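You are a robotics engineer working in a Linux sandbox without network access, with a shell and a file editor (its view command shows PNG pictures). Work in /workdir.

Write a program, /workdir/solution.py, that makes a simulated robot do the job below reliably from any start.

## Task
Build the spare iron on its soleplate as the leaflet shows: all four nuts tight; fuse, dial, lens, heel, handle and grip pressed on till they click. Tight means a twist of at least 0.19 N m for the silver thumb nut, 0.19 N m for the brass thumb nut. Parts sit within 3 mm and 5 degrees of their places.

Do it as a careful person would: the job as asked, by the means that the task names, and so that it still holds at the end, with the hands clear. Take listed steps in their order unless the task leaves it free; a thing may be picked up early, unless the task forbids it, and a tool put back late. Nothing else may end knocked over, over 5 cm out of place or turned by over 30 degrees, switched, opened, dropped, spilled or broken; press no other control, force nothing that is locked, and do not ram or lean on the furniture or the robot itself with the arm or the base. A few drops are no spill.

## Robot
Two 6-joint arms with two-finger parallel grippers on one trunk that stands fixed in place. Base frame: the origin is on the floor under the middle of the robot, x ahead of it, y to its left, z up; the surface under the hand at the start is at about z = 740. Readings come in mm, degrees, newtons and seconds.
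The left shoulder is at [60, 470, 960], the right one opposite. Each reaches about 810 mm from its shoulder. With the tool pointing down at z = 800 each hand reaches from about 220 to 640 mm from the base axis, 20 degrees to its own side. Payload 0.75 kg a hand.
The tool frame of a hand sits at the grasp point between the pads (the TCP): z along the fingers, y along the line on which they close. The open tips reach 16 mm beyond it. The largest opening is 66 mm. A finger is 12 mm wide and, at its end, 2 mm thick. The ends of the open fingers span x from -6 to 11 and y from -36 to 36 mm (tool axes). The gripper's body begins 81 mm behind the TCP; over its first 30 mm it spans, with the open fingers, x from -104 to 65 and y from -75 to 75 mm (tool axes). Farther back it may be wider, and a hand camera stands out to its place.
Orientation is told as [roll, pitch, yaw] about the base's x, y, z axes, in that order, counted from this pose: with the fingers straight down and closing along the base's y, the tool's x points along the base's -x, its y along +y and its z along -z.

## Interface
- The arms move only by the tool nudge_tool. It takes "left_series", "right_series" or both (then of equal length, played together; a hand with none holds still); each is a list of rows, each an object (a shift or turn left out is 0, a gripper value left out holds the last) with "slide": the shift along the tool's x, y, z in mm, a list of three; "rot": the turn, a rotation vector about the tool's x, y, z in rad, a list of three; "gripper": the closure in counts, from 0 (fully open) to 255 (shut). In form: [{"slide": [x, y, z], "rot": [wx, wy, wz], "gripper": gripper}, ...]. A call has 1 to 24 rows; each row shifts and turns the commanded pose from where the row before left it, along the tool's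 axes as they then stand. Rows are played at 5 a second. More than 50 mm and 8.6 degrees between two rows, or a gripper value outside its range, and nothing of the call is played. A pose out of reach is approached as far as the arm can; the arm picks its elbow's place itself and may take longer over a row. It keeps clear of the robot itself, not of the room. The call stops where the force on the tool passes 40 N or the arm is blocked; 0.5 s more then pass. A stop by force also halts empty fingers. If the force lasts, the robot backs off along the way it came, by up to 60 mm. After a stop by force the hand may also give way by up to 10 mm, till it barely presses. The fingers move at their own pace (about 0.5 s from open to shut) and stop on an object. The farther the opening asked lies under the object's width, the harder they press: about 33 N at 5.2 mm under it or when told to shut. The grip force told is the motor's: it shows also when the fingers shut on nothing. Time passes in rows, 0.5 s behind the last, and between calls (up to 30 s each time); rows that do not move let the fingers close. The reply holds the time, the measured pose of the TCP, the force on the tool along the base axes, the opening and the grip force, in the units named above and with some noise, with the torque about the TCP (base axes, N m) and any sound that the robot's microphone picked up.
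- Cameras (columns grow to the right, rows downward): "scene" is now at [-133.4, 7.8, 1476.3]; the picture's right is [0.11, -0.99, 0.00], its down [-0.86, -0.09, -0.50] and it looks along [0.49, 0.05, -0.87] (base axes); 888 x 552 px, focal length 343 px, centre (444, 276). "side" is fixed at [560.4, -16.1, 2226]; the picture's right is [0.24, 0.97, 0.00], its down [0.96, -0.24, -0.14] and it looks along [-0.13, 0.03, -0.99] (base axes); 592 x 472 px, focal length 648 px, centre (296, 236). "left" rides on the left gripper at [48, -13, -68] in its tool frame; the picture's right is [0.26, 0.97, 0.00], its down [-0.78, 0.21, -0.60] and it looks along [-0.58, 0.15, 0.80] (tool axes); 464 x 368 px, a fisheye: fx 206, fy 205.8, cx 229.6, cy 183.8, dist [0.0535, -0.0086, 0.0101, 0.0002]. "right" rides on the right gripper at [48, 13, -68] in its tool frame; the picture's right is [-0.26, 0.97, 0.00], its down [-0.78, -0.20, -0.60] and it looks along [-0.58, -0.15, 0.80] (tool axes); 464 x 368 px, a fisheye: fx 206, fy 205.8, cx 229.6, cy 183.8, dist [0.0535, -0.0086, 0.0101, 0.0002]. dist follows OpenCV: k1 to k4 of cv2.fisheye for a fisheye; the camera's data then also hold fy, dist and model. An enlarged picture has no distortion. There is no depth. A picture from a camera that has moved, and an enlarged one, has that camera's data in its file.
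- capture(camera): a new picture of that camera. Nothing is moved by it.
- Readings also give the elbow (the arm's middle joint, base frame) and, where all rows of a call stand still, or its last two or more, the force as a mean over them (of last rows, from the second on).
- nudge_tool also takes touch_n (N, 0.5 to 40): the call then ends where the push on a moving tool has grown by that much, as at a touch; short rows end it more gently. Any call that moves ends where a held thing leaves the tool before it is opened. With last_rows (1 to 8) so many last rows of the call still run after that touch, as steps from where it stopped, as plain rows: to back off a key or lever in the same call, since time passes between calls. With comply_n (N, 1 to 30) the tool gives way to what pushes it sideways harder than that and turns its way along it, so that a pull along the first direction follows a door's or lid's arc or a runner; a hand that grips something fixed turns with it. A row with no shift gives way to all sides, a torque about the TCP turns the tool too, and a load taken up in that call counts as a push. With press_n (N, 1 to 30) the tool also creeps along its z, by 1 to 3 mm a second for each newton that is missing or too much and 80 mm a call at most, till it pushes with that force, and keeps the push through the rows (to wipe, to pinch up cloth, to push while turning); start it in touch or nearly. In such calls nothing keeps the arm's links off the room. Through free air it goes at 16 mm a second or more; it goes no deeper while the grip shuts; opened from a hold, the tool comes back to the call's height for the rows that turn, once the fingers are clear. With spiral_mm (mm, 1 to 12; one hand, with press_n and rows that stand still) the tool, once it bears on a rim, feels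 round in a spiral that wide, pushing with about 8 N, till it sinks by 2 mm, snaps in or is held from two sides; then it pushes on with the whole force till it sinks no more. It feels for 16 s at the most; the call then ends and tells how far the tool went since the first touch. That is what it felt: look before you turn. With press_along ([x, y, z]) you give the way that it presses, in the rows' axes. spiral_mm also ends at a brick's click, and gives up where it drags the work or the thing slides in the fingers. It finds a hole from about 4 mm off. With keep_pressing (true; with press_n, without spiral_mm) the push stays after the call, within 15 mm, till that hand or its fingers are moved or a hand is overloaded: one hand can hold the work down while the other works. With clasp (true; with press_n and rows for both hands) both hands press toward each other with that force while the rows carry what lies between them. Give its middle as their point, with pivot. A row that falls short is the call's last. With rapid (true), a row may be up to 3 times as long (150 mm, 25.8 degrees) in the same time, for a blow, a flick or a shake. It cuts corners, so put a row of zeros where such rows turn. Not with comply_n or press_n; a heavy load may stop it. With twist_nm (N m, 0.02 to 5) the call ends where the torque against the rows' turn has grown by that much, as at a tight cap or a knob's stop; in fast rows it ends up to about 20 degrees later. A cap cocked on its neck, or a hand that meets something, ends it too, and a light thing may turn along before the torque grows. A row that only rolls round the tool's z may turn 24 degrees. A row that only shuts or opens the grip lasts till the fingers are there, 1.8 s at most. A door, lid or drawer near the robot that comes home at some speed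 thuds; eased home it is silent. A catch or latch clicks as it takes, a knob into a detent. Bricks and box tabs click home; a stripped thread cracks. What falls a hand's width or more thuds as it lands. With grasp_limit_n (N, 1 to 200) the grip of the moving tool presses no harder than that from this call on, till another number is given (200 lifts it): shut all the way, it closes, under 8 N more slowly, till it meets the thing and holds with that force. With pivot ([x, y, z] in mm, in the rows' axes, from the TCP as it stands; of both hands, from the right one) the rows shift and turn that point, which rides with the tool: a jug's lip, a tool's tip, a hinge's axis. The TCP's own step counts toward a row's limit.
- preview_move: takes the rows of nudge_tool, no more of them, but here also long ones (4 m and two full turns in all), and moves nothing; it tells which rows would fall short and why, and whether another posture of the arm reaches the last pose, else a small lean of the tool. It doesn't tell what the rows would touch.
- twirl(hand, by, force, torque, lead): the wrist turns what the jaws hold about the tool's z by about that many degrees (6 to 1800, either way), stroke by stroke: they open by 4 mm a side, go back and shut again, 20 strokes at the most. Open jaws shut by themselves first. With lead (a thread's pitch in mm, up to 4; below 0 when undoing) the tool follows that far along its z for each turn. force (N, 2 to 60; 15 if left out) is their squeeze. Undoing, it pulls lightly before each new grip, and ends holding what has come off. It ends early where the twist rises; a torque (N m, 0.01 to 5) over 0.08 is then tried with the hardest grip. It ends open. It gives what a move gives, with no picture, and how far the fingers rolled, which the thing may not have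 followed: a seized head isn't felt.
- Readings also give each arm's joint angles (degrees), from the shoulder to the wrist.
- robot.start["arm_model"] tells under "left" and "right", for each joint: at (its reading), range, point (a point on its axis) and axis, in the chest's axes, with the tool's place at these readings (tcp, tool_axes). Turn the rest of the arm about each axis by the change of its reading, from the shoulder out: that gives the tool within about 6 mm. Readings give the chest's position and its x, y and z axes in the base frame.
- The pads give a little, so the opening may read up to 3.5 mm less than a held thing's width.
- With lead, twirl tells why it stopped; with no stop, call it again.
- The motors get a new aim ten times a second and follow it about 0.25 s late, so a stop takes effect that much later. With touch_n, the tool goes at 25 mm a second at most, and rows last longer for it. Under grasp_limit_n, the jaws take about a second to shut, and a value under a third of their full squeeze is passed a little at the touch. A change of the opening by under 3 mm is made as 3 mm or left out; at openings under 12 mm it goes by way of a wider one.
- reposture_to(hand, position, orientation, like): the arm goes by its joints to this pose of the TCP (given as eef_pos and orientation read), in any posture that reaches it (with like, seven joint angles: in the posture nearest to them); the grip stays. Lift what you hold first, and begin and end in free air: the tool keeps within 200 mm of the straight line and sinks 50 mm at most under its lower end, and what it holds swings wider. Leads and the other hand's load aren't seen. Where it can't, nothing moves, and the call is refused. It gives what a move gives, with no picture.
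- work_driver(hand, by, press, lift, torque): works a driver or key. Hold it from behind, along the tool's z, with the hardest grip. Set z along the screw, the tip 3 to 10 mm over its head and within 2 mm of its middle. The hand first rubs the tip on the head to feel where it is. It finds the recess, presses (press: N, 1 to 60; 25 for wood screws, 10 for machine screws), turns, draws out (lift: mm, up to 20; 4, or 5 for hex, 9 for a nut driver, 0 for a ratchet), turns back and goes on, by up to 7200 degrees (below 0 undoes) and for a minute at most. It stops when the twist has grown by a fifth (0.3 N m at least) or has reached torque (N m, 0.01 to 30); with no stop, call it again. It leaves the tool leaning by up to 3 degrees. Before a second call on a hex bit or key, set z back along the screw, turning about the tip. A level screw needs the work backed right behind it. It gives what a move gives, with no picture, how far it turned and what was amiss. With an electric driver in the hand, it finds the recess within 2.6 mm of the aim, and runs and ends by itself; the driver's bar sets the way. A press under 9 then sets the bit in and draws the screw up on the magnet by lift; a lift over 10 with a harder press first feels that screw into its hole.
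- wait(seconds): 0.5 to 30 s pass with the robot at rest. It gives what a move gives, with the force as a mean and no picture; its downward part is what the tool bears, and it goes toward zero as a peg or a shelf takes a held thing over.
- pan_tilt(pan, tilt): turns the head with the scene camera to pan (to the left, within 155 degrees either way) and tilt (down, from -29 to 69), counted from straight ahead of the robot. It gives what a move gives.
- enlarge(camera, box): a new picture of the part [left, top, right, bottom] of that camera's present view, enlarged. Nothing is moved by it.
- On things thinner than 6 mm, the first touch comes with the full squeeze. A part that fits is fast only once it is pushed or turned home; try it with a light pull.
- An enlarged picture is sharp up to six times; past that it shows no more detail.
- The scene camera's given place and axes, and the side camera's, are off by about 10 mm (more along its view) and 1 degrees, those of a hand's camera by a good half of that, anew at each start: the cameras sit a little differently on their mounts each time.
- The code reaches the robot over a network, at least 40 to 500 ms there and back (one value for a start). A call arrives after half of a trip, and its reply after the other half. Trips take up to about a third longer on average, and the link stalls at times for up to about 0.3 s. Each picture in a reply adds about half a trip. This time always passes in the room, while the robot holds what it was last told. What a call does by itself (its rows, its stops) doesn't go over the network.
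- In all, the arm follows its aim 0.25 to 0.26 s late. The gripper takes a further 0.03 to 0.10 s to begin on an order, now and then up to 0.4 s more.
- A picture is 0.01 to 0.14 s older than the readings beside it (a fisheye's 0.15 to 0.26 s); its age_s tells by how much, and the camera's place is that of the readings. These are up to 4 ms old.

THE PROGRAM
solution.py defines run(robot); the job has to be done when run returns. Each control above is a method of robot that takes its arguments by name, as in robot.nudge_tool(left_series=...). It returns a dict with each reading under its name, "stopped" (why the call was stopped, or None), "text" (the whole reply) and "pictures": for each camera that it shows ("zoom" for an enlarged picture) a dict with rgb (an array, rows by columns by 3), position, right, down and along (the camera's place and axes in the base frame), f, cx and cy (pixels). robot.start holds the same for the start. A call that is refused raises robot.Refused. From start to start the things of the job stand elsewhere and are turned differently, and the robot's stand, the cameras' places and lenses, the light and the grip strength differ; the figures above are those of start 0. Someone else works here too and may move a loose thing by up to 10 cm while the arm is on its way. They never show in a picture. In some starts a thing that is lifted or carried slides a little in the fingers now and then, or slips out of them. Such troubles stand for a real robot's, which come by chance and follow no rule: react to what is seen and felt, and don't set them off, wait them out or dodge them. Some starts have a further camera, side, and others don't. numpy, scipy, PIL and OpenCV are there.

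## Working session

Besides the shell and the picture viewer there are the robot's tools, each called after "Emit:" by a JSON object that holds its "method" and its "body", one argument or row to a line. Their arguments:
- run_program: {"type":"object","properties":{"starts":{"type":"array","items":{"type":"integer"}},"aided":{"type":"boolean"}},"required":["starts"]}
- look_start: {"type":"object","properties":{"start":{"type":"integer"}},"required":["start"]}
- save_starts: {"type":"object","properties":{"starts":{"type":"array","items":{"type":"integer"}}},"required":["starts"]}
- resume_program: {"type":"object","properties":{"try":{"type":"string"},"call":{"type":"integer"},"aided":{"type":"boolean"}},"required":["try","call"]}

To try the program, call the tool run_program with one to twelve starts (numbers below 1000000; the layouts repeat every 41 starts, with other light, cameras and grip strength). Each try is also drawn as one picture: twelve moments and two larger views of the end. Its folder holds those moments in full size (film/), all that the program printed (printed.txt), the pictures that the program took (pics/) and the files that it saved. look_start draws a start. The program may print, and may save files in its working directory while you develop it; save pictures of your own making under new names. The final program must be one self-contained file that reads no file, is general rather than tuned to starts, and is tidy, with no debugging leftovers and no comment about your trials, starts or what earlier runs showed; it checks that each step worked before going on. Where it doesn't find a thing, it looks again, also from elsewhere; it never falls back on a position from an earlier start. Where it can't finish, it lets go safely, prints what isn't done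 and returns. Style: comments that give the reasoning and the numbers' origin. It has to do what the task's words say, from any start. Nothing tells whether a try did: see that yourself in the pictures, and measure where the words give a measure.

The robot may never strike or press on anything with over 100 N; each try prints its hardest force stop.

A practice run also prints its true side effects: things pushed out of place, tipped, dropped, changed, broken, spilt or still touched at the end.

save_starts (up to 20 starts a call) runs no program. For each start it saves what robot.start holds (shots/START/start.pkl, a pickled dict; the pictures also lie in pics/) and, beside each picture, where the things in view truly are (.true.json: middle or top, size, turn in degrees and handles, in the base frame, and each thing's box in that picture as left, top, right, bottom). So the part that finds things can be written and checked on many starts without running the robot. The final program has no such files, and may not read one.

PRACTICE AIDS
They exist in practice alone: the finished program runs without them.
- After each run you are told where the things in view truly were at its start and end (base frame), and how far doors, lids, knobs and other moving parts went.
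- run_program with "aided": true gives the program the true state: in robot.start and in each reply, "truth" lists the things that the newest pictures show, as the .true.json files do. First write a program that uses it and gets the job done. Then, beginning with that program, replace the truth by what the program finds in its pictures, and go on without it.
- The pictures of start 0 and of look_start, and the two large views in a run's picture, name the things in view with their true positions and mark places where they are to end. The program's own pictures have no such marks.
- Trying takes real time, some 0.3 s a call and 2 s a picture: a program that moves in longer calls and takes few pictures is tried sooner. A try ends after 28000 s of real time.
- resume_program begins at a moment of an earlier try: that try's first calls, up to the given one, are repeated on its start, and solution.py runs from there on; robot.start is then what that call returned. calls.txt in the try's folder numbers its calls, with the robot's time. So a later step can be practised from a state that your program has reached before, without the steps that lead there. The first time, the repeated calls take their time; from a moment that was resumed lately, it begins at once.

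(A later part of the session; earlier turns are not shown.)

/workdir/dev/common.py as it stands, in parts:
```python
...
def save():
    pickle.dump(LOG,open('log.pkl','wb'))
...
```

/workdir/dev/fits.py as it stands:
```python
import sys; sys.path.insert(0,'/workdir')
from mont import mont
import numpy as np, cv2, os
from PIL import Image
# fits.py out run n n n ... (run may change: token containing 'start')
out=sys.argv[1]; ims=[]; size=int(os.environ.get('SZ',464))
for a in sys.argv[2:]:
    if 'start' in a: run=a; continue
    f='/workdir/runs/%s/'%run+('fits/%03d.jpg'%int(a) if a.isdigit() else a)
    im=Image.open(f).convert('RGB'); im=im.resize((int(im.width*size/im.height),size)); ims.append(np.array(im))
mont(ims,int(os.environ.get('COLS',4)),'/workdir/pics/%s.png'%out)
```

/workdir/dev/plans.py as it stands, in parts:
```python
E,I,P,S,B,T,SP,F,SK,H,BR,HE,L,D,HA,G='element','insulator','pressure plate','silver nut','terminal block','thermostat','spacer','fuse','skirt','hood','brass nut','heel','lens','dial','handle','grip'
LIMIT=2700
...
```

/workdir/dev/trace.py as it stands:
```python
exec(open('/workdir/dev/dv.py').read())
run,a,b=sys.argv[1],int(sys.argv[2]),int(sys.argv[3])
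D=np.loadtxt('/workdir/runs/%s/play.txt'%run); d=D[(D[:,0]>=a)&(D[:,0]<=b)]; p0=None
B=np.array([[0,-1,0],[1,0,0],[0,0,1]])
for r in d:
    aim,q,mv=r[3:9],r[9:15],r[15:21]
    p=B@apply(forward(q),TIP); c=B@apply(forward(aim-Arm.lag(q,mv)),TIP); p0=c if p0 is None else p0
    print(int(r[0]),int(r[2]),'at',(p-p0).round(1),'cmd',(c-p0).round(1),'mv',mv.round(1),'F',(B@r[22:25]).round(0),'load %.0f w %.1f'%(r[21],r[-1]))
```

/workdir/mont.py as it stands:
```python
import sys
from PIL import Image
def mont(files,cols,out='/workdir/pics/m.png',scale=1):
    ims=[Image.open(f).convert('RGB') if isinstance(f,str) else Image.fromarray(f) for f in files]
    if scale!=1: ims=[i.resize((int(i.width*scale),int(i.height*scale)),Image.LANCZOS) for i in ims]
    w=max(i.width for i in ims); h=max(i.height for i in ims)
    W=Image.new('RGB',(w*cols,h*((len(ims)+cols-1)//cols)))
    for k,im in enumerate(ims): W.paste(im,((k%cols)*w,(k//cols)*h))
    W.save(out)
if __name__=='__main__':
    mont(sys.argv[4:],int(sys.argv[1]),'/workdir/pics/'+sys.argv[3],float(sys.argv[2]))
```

```bash
cd /workdir && f(){ awk -v a="$2" -v b="$3" '$0~"STEP "a{c++} $0~"STEP "b && c{exit} c>=1' runs/025_start$1/notes.txt | grep -v -E " sight | neighbour | hoist | hold | width | grasp " | cut -d' ' -f2- | cut -c1-${4:-120}; }; echo 30; f 30 skirt brass; echo 24; f 24 hood brass
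```

```text
30
t1666 l STEP skirt 
t1666 l route skirt 3.4 1 141 [   0.6 -165.     0. ]
t1679 r examine skirt [121] sup 0.71 n522 step [-1.8 -0.3 -2.6] [0.6 0.9 0.2]
t1708 r route skirt 0.0 0 52 False
t1719 l examine skirt [124] sup 0.59 n537 step [-2.   0.3  0.3] [ 2.1  0.4 -0.1]
t1742 l guide skirt [128] sup 0.69 n124 step [-0.5 -0.3  0.1] [0. 0. 0.]
t1749 l entry skirt 1.9 6.0 [1.2 0.6 1.9] 0.0
t1751 l seat skirt -0.1 0.0 [ 0.6  0.4 -0.1]
t1758 l examine skirt [129] sup 0.64 n510 step [ 0.3 -0.   2.9] [ 0.3 -0.   0.5]
t1758 l check skirt 0.3 3.0 0.6
t1761 l examine skirt [130] sup 0.71 n473 step [-2.4 -0.6  0.3] [ 0.2 -0.9 -0.1]
t1761 l check skirt 2.2 3.3 1.2
t1766 l examine skirt [131] sup 0.79 n489 step [-0.7 -0.1  0.5] [ 0.1 -0.8 -0.6]
t1766 l check skirt 2.9 3.7 2.0
t1766 l route skirt 0.0 0 52 False
t1771 l examine skirt [132] sup 0.73 n489 step [-0.2 -0.6 -0.2] [-2.3  1.4  0.1]
t1790 l guide skirt [136] sup 0.51 n192 step [ 0.8  0.1 -0.1] [-0. -0. -0.]
t1794 l entry skirt 0.3 6.0 [-0.8  0.2  0.3] 0.0
t1795 l seat skirt 0.1 0.0 [-0.7  0.3  0.1]
t1801 l examine skirt [137] sup 0.70 n510 step [ 0.4 -0.4  1.1] [-0.4  0.3  0.2]
t1801 l check skirt 0.5 1.1 0.6
t1801 l STEP hood 
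t1801 l route hood 2.9 0 56 False
t1805 l examine hood [138] sup 0.55 n549 step [-0.5 -0.9  0.8] [ 0.2  0.1 -0.2]
t1826 l guide hood [142] sup 0.03 n29 step [-0. -0.  0.] [-0.  0.  0.]
t1852 l entry hood 14.3 14.4 [-2.1  2.3 14.3] 0.0
t1858 l stirred in hood 14.5
t1860 l guide hood [144] sup 0.02 n24 step [-0. -0.  0.] [-0.  0.  0.]
t1883 l entry hood 14.3 14.4 [-1.4  1.2 14.3] 0.0
t1889 l stirred in hood 14.5
t1891 l guide hood [146] sup 0.02 n20 step [-0.  -0.1  0. ] [-0.  0.  0.]
t1916 l entry hood 14.0 14.4 [-0.9  1.4 14. ] 0.0
t1922 l stirred in hood 14.5
t1923 l TROUBLE hood the hood does not go on
t0 - survey  ['hood'] [] [-1.   2.7] [-2.8  7.6]
t0 - route hood 0.0 0 14 False
t1955 l examine hood [148] sup 0.59 n490 step [ 4.7  0.8 -1. ] [-0.2 -0.1  0. ]
t1979 l guide hood [152] sup 0.00 n0 step [0. 0. 0.] [0. 0. 0.]
t1986 l entry hood 7.4 14.4 [ 1.  -1.4  7.4] 0.0
t1988 l seat hood 0.0 0.0 [1. 0. 0.]
t1994 l examine hood [153] sup 0.55 n458 step [-2.  -0.1 -0.1] [0.1 0.2 0.1]
t1994 l check hood 0.9 -0.1 0.3
24
t2120 r STEP hood 
t2120 r route hood 1.6 1 66 False
t2126 r examine hood [112] sup 0.74 n552 step [-0.4  0.1 -1.2] [ 0.5 -0.9 -0.7]
t2158 r guide hood [116] sup 0.00 n0 step [0. 0. 0.] [0. 0. 0.]
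t2165 r entry hood 9.4 14.4 [-0.  -0.1  9.4] 0.0
t2169 r seat hood -3.0 0.0 [ 0.7  0.6 -3. ]
t2177 r examine hood [117] sup 0.09 n396 step [ 0.4  0.4 -0.1] [-0.3  0.6 -1.9]
t2182 r examine hood [118] sup 0.08 n400 step [ 0.7 -1.  -2.2] [ 0.4 -0.7 -0.2]
t2189 r examine hood [119] sup 0.16 n439 step [ 2.  -3.2 -2.4] [ 0.9  0.8 -1. ]
t2194 r examine hood [120] sup 0.11 n407 step [ 0.8  0.2 -1.1] [ 0.3 -0.1 -1. ]
t2199 r examine hood [121] sup 0.09 n389 step [-0.6 -0.6  0.5] [ 1.   3.  -1.1]
t2205 r examine hood [122] sup 0.09 n482 step [-0.3 -1.4 -0.7] [-0.1  1.1 -3.8]
t2205 r TROUBLE hood the hood is not on its place
t0 - survey  [] [] [6.1 4.9] [6.3 0.7]
t0 - route hood 1.6 1 4 False
t2225 r examine hood [123] sup 0.74 n543 step [-0.1 -0.  -0.1] [ 0.3 -0.6 -0.3]
t2254 r guide hood [127] sup 0.00 n0 step [0. 0. 0.] [0. 0. 0.]
t2261 r entry hood 9.7 14.4 [ 1.2 -0.4  9.7] 0.0
t2263 r seat hood -0.3 0.0 [ 0.2  0.9 -0.3]
t2271 r examine hood [128] sup 0.59 n400 step [ 0.  -1.4  0.4] [-0.3 -0.  -0.1]
t2271 r check hood 0.6 0.2 0.2
```

```bash
cd /workdir && f(){ awk -v a="$2" -v b="$3" '$0~"STEP "a{c++} $0~"STEP "b && c{exit} c>=1' runs/025_start$1/notes.txt | grep -E " sight | hoist | hold | width | grasp | entry " | cut -c1-${4:-120}; }; f 24 hood brass | head -10; echo; f 30 hood brass | head -12; SZ=330 COLS=4 python3 dev/fits.py j3 025_start30 140 141 143 151 >/dev/null;  SZ=330 COLS=4 python3 dev/fits.py j4 025_start24 113 114 115 117 > /dev/null; python3 -c "
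from PIL import Image; import numpy as np
Image.fromarray(np.vstack([np.array(Image.open('/workdir/pics/%s.png'%n)) for n in ('j3','j4')])).save('/workdir/pics/j5.png')"
```

```text
#1358 t2126 r sight  0.7 694 [ 0.7 -0.9  0.7] [-0.   0.1 -0.1] 1.4
#1373 t2143 r grasp hood 0.2 [1.4 0.9 0.2] 66.0 [  9.5  36.  102.5  51.1  47.3  65. ]
#1375 t2145 r width hood 57.0 55.5
#1376 t2147 r hoist  0.0 [-0.2 -0.2 -1.1] 423.9 458.2 None
#1377 t2147 r hold hood [113] sup 0.26 n259 step [-2.5 -1.  -4.8] [ 3.2 19.8  3.4]
#1381 t2152 r sight  0.8 79 [-0.9  0.1  0.6] [0.  0.1 0. ] 0.3
#1381 t2152 r hold hood [114] sup 0.13 n499 step [ -6.8   0.3 -13.1] [ 2.   8.3 -0.7]
#1386 t2158 r sight  0.9 124 [ 0.   0.  -0.4] [-0.  -0.  -0.1] 0.2
#1386 t2158 r hold hood [115] sup 0.00 n0 step [0. 0. 0.] [0. 0. 0.]
#1390 t2165 r entry hood 9.4 14.4 [-0.  -0.1  9.4] 0.0

#1424 t1805 l sight  0.6 510 [0.1 0.6 0.4] [0.1 0.  0.2] 0.7
#1428 t1810 l grasp hood -0.3 [-1.3 -0.4 -0.3] 66.0 [-50.3  65.7  46.1 -47.6  39.3  70.2]
#1429 t1812 l width hood 56.0 57
#1431 t1814 l hoist  5.1 [ 0.3  0.5 -3.7] 579.2 696.3 None
#1432 t1814 l hold hood [139] sup 0.43 n256 step [-0.7  0.5  0.1] [ 0.3 -0.6  0.5]
#1436 t1819 l sight  0.4 131 [-0.2  1.   0. ] [0.1 0.  0. ] 0.2
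#1436 t1819 l sight  0.5 114 [-3.8  1.2  0.1] [-0.  -0.   0.2] 0.3
#1436 t1819 l hold hood [140] sup 0.42 n507 step [-0.1 -0.2 -0.1] [-0.2  0.2 -0.2]
#1444 t1826 l sight  0.5 68 [-1.3 -0.1  0.2] [ 0. -0. -0.] 0.1
#1444 t1826 l hold hood [141] sup 0.40 n508 step [-0.1 -0.2 -0.1] [-0.   0.3 -0. ]
#1471 t1852 l entry hood 14.3 14.4 [-2.1  2.3 14.3] 0.0
#1478 t1860 l sight  0.4 64 [-1.   0.  -0.1] [0. 0. 0.] 0.1
```

View /workdir/pics/j5.png

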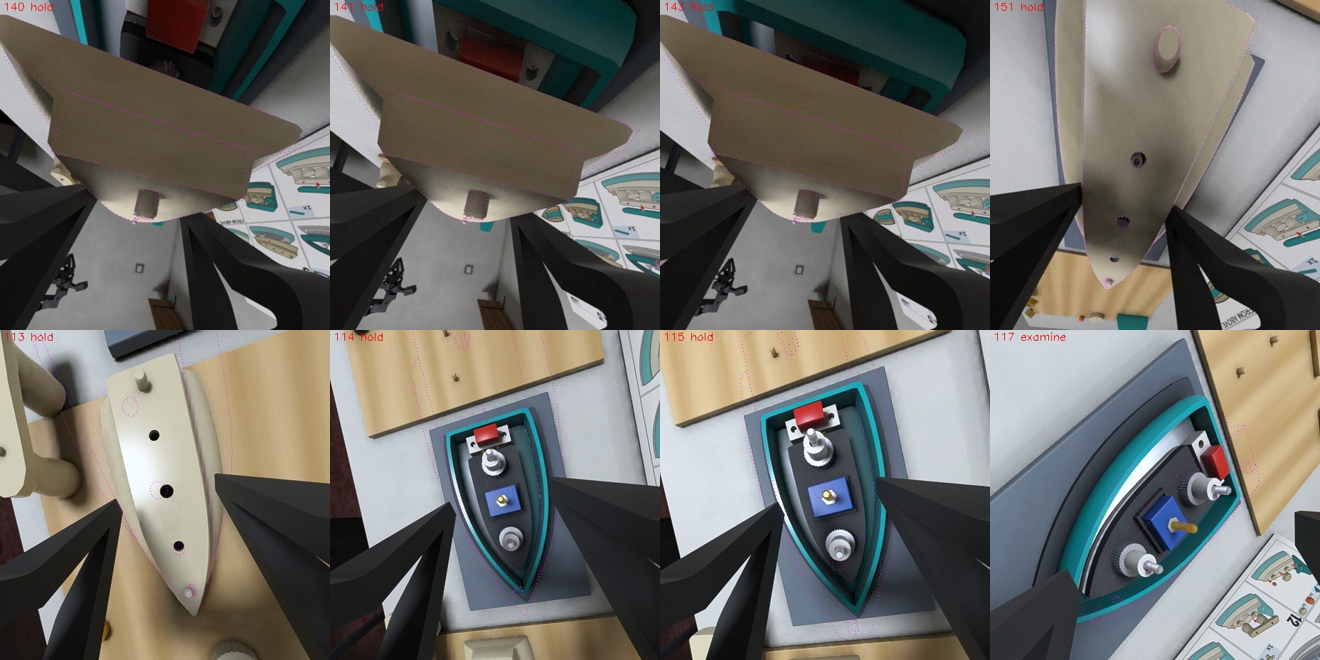

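```bash
cd /workdir && awk '/^#137[2-6] /{print; getline; print}' runs/025_start24/spy.txt | sed -E 's/ \| left_[a-z_ ]*: (\[[^]]*\]|[0-9.]*)//g; s/\| right_(joint angles|torque): \[[^]]*\]//g' | cut -c1-420; echo; cat runs/025_start*/spy.txt | grep -o "stopped[^|]*" | sed -E 's/[0-9.]+/N/g; s/left|right/S/g' | cut -c1-150 | sort | uniq -c | sort -rn | head -12; cat runs/025_start*/spy.txt | tr '|' '\n' | grep -vE "^#|clock|_force|_torque|_width|_joint|stopped" | sed -E 's/[0-9.]+/N/g; s/left|right/S/g' | cut -c1-150 | sort | uniq -c | sort -rn | head
```

```text
#1372 nudge_tool {'right_series': 1}
   clock: 2142.3 | right_force: [-8.0, -1.0, 3.4]  | right_width: 66.0 | right_finger_force: 0.1  | right joints allow a turn about the tool's z of: [110.0, -240.0] | stops so far: 2, the hardest at 40 N
#1373 nudge_tool {'right_series': 1}
   clock: 2143.4 | right_force: [-3.2, -0.6, 2.4]  | right_width: 66.0 | right_finger_force: 0.0  | right joints allow a turn about the tool's z of: [110.0, -240.0] | stops so far: 2, the hardest at 40 N
#1374 nudge_tool {'right_series': 2}
   clock: 2144.4 | right_force: [-1.1, -1.0, 0.5]  | right_width: 57.0 | right_finger_force: 0.1  | right joints allow a turn about the tool's z of: [110.0, -240.0] | stops so far: 3, the hardest at 40 N | stopped in row 2 (right hand): the force on the tool passed its limit at 40 N (the readings are from after the stop); the commanded pose is now the measured one
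#1375 reposture_to {'hand': 'right', 'position': [485.1197441413287, -282.54987860236076, 792.3546532674375], 'orientation': [-0.021782544698967097, 35.93978778483925, -92.86982707520285], 'like': [9.5, 36.0, 0.0, 102.4, 51.0, 47.6, 65.2]}
   clock: 2145.4 | right_force: [0.5, 0.6, -0.9]  | right_width: 57.0 | right_finger_force: 0.0  | stops so far: 3, the hardest at 40 N
#1376 nudge_tool {'right_series': 4}
   clock: 2147.0 | right_force: [1.1, -0.4, -6.0]  | right_width: 57.0 | right_finger_force: 0.1  | right joints allow a turn about the tool's z of: [100.0, -240.0] | stops so far: 3, the hardest at 40 N

     30 stopped in row N (S hand): the torque grew by the amount asked; the commanded pose is now the measured one
     14 stopped in row N (S hand): the force on the tool passed its limit at N N (the readings are from after the stop); the commanded pose is now the measure
      5 stopped in row N (S hand): the held thing S the tool; the commanded pose is now the measured one
   4497  S joints allow a turn about the tool's z of: [N, -N]
   2557  S joints allow a turn about the tool's z of: [N, -N] 
   2534  stops so far: N, the hardest at N N
     34  S_mean force: [N, -N, N] 
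     30  S_mean force: [N, N, N] 
     30  S_mean force: [N, -N, -N] 
     21  stops so far: N, the hardest at N N 
      9  S_mean force: [-N, N, N] 
      7  S_mean force: [-N, -N, N] 
      5  S_mean force: [N, N, -N] 
```

```bash
cd /workdir && f(){ awk -v a="$2" '$0~"STEP "a{c++} c>='$3 runs/025_start$1/notes.txt | grep -v -E " sight | neighbour | hoist | hold | width | grasp |examine|guide" | cut -d' ' -f2- | sed 's/brass nut/B/g; s/stopped in row//; s/(.* hand)://; s/; the comm.* *anded pose[a-z ]*//' | cut -c1-${4:-110}; }; echo 21; f 21 brass 2 | head -30; echo 35; f 35 brass 2 | head -24; echo 30; f 30 brass 1 | head -26
```

```text
21
t2471 l STEP B 
t2471 l route B 0.2 1 19 False
t2514 r seat B 12.0 0.0 [-2.4  1.9 12. ]
t2514 r start B 20
t2520 r check B 5.9 8.7 0.9
t2526 r check B 6.1 6.9 2.6
t2539 r route B 0.2 1 10 False
t2586 r seat B 6.3 0.0 [-6.5 -2.8  6.3]
t2586 r start B 45
t2616 r TROUBLE B the B is not on its place
t0 - survey  [] [] [ -2.  -29.4] [-4.3 -0.4]
t0 - route B 
t2477 l TROUBLE B the B is not where it was
t0 - survey  [] [] [ -2.  -29.4] [-4.3 -0.5]
t0 - route B 
t2636 l TROUBLE B the B is not where it was
t0 - survey  [] [] [ -2.  -29.4] [-4.3 -0.5]
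t0 - route B 
t2649 l TROUBLE B the B is not where it was
t0 - survey  [] [] [ -2.  -29.4] [-4.3 -0.5]
t0 - route B 
t2663 l TROUBLE B the B is not where it was
t0 - survey  [] [] [ -2.  -29.4] [-4.3 -0.5]
t0 - route B 
t2675 l TROUBLE B the B is not where it was
t0 - survey  [] [] [ -2.  -29.4] [-4.3 -0.4]
t0 - route B 
t2689 l TROUBLE B the B is not where it was
t2689 l FAILED B the B could not be fitted: the B is not where it was
t2689 l STOP  Trouble('the B could not be fitted: the B is not where it was')
35
t1355 l STEP B 
t1355 l route B 2.1 1 3 False
t1387 r seat B 9.6 0.2 [ 0.9 -0.2  9.6]
t1387 r start B 10
t1417 r TROUBLE B the B is not on its place
t0 - survey  [] [] [-1.6 -1.3] [-1.9 -1.5]
t0 - route B 0.4 0 8 False
t1457 l seat B 5.2 0.0 [-0.1  0.8  5.2]
t1457 l start B 10
t1462 l check B 0.4 4.8 0.6
t1462 l arc B left 100 34.0
t1537 l screwed B 2.2 0 3.6 1.2
t1597 l screwed B 2.2 0 2.4 1.2
t1657 l screwed B 2.2 0 2.0 0.5
t1660 l check B 1.1 -0.3 0.8
t1660 l arc B left 100 34.0
t1670 l TROUBLE B the part slipped out of the fingers
t0 - survey  [] [] [-1.6 -1.4] [-2.  -1.5]
t0 - CRASH  Traceback (most recent call last):
 File "solution.py", line 2655, in run
   try: stage()
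        ~~~~~^^
 File "solution.py", line 2261, in build
   self.do(step)
30
t1994 l STEP B 
t1994 l route B 1.7 1 27 False
t2032 r seat B 13.3 0.0 [-1.7  1.4 13.3]
t2032 r start B 0
t2035 r check B 6.6 10.0 1.0
t2040 r check B 6.5 6.2 2.0
t2048 r route B 0.0 0 14 False
t2064 l trial B [163] sup 0.65 n300 step [-0.  -0.1 -0.1] [-0.5 -7.5  3.8]
t2064 l route B 0.3 0 10 False
t2096 l seat B 8.8 0.0 [0.1 1.3 8.8]
t2096 l start B 15
t2102 l check B 6.3 6.8 2.0
t2119 l check B 6.5 5.6 0.8
t2119 l route B 0.0 0 14 False
t2127 l trial B [173] sup 0.65 n300 step [ 0.2  0.1 -0.2] [ 2.4 -9.5  2.2]
t2127 l route B 0.4 0 11 False
t2169 l seat B 5.6 0.0 [0.5 1.1 5.6]
t2169 l start B 180
t2180 l check B 0.3 5.5 1.1
t2180 l arc B left 180 0.0
t2232 l screwed B 2.0 0 3.7 1.8
t2271 l screwed B 2.0 0 1.8 1.9
t2305 l stop   6  the torque grew by the amount asked; the comm 40 0.2 0.0 22.0
t2310 l stop   3  the torque grew by the amount asked; the comm 0 0.2 3.0 22.4
t2313 l screwed B 1.6 2 0.1 1.7
t2315 l clicked B 0.6 0.1 0.4 [-0.5 -0.   0.1]
```

```bash
cd /workdir && n=$(grep "TROUBLE brass nut the part slipped" runs/025_start35/notes.txt | sed 's/#\([0-9]*\).*/\1/'); grep -A1 -E "^#($((n-2))|$((n-1))|$n) " runs/025_start35/spy.txt | sed -E 's/ \| left_[a-z_ ]*: (\[[^]]*\]|[0-9.]*)$//g; s/\| right_[a-z_ ]*: (\[[^]]*\]|[0-9.]*)//g' | cut -c1-420; python3 dev/trace.py 025_start35 $((n-4)) $n; grep -h " stop " runs/025_start{0,5,21,30,35}/notes.txt | sed 's/stopped in row//; s/(.* hand)://; s/the torque grew by the amount asked; the comm//' | cut -d' ' -f2- | paste -sd'|' | cut -c1-1500
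```

```text
#1081 nudge_tool {'left_series': 1}
   clock: 1667.0 | left_force: [-0.3, -0.3, -0.4] | left_torque: [0.17, 0.21, 0.13] | left_width: 35.4 | left_finger_force: 0.0 | left_joint angles: [47.8, 64.0, 0.0, 31.6, -30.8, 64.8, 64.4]      | left joints allow a turn about the tool's z of: [240.0, -110.0]
#1082 nudge_tool {'left_series': 13, 'rapid': True, 'twist_nm': 0.25}
   clock: 1669.6 | left_force: [-0.9, 0.8, -0.2] | left_torque: [-0.19, -0.11, -0.04] | left_width: 0.0 | left_finger_force: 24.1 | left_joint angles: [41.0, 48.9, 0.0, 61.5, -10.8, 32.1, 14.7]      | left joints allow a turn about the tool's z of: [190.0, -160.0] | stopped in row 6 (left hand): the held thing left the tool; the commanded pose is now the measured one
#1083 reposture_to {'hand': 'left', 'position': [581.3015617904815, 43.90049755246491, 871.6294120928269], 'orientation': [0.9810442920240139, -40.2492969244733, -33.70680822440275], 'like': [41.0, 48.9, 0.0, 61.5, -10.8, 32.1, 14.7]}
   clock: 1670.4 | left_force: [1.2, -0.9, 0.1] | left_torque: [0.18, 0.08, 0.04] | left_width: 0.0 | left_finger_force: 24.0 | left_joint angles: [41.0, 48.9, 0.0, 61.5, -10.7, 32.3, 14.7]     
1079 3 at [ 1.  -2.  -6.9] cmd [0. 0. 0.] mv [ 1.  1.  1.  1. -1. -1.] F [-9. -8.  2.] load 0 w 35.4
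1080 1 at [ 3.5  0.8 -5.7] cmd [  0.1  -0.2 -11.1] mv [ 1. -1.  1.  1. -1. -1.] F [ 7.  6. -1.] load 0 w 35.4
1081 1 at [ 3.6  1.  -5.4] cmd [  0.1  -0.2 -12.6] mv [ 1. -1.  1.  1. -1. -1.] F [ 0. -0. -0.] load 0 w 35.4
1083 13 at [ 1.2  3.7 -0. ] cmd [ -4.9   4.2 -12.6] mv [ 1.  1. -1. -1.  1.  1.] F [1. 1. 0.] load 0 w 0.0
t406 l stop   6   35 0.1 -1.0 22.2|t410 l stop   4   5 0.1 12.0 23.4|t460 l stop   7   45 0.3 2.0 22.1|t465 l stop   4   5 0.2 10.0 22.1|t576 l stop   4   15 0.0 31.0 22.2|t581 l stop   4   10 0.0 2.0 22.2|t801 r stop   2  the torque grew by the amount asked; the com 0 0.3 7.0 23.3|t807 r stop   8  the torque grew by the amount asked; the com 55 0.1 4.0 22.2|t2461 l stop   6   40 0.0 6.0 22.2|t2466 l stop   3   5 0.0 26.0 22.9|t405 l stop   7   45 0.1 4.0 22.0|t409 l stop   4   5 0.1 3.0 22.0|t606 l stop   6   30 0.1 0.0 22.0|t612 l stop   6   25 0.0 2.0 22.0|t2305 l stop   6   40 0.2 0.0 22.0|t2310 l stop   3   0 0.2 3.0 22.4|t2482 l stop   14  the torque grew by the amount asked; the com 125 0.0 0.0 22.0|t2488 l stop   4   5 0.0 10.0 23.4|t431 l stop   7   40 0.0 8.0 22.2|t435 l stop   2   0 0.0 26.0 22.2|t683 l stop   8   55 0.0 15.0 22.4|t702 l stop   5   25 0.0 3.0 22.2|t707 l stop   6   30 0.0 -9.0 22.6|t1346 l stop   4   15 0.0 34.0 22.2|t1350 l stop   4   15 0.0 -10.0 22.2
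```

```bash
cd /workdir && awk '$1>=1076 && $1<=1081 {printf "%d n%d aim", $1,$3; for(i=4;i<=9;i++) printf " %.2f",$i*57.296; printf " | q"; for(i=10;i<=15;i++) printf " %.2f",$i*57.296; print ""}' runs/025_start35/play.txt; awk '$1~/^#10[67]/ || $1~/^#108/' runs/025_start35/notes.txt | cut -c1-140; cat dev/trace.py
```

```text
1076 n1 aim -47.84 59.83 30.86 30.22 67.30 -62.26 | q -47.94 61.63 30.99 30.26 67.54 -62.38
1079 n3 aim -47.55 62.25 33.11 31.14 64.67 -64.38 | q -47.84 63.75 32.10 30.68 65.57 -64.06
1080 n1 aim -47.55 60.38 33.95 31.45 63.41 -65.19 | q -47.78 63.80 32.03 30.88 64.55 -64.49
1081 n1 aim -47.55 60.48 34.05 31.49 63.25 -65.30 | q -47.79 63.98 31.62 30.85 64.81 -64.45
#1070 t1657 l sight  0.4 85 [ 0.5 -0.4  0.3] [ 0.  -0.1  0.1] 0.7
#1070 t1657 l sight  0.4 85 [ 0.7 -0.4  0.3] [ 0.  -0.   0.5] 0.2
#1070 t1657 l examine brass nut [111] sup 0.58 n438 step [1.2 0.7 1.8] [-0.2 -0.4  0.1]
#1070 t1657 l screwed brass nut 2.2 0 2.0 0.5
#1074 t1660 l sight  0.6 99 [-0.   0.9  0.8] [ 0.1 -0.   0.2] 1.1
#1074 t1660 l examine brass nut [112] sup 0.73 n322 step [-0.2 -0.2 -2.3] [-0.  -0.4  0.1]
#1074 t1660 l check brass nut 1.1 -0.3 0.8
#1074 t1660 l arc brass nut left 100 34.0
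#1078 t1663 l sight  0.4 154 [0.1 0.  0.7] [ 0.1 -0.1  0.1] 0.9
#1078 t1663 l sight  0.4 154 [0.4 0.2 0.8] [ 0.1 -0.1  0.6] 0.9
#1083 t1670 l TROUBLE brass nut the part slipped out of the fingers
exec(open('/workdir/dev/dv.py').read())
run,a,b=sys.argv[1],int(sys.argv[2]),int(sys.argv[3])
D=np.loadtxt('/workdir/runs/%s/play.txt'%run); d=D[(D[:,0]>=a)&(D[:,0]<=b)]; p0=None
B=np.array([[0,-1,0],[1,0,0],[0,0,1]])
for r in d:
    aim,q,mv=r[3:9],r[9:15],r[15:21]
    p=B@apply(forward(q),TIP); c=B@apply(forward(aim-Arm.lag(q,mv)),TIP); p0=c if p0 is None else p0
    print(int(r[0]),int(r[2]),'at',(p-p0).round(1),'cmd',(c-p0).round(1),'mv',mv.round(1),'F',(B@r[22:25]).round(0),'load %.0f w %.1f'%(r[21],r[-1]))
```

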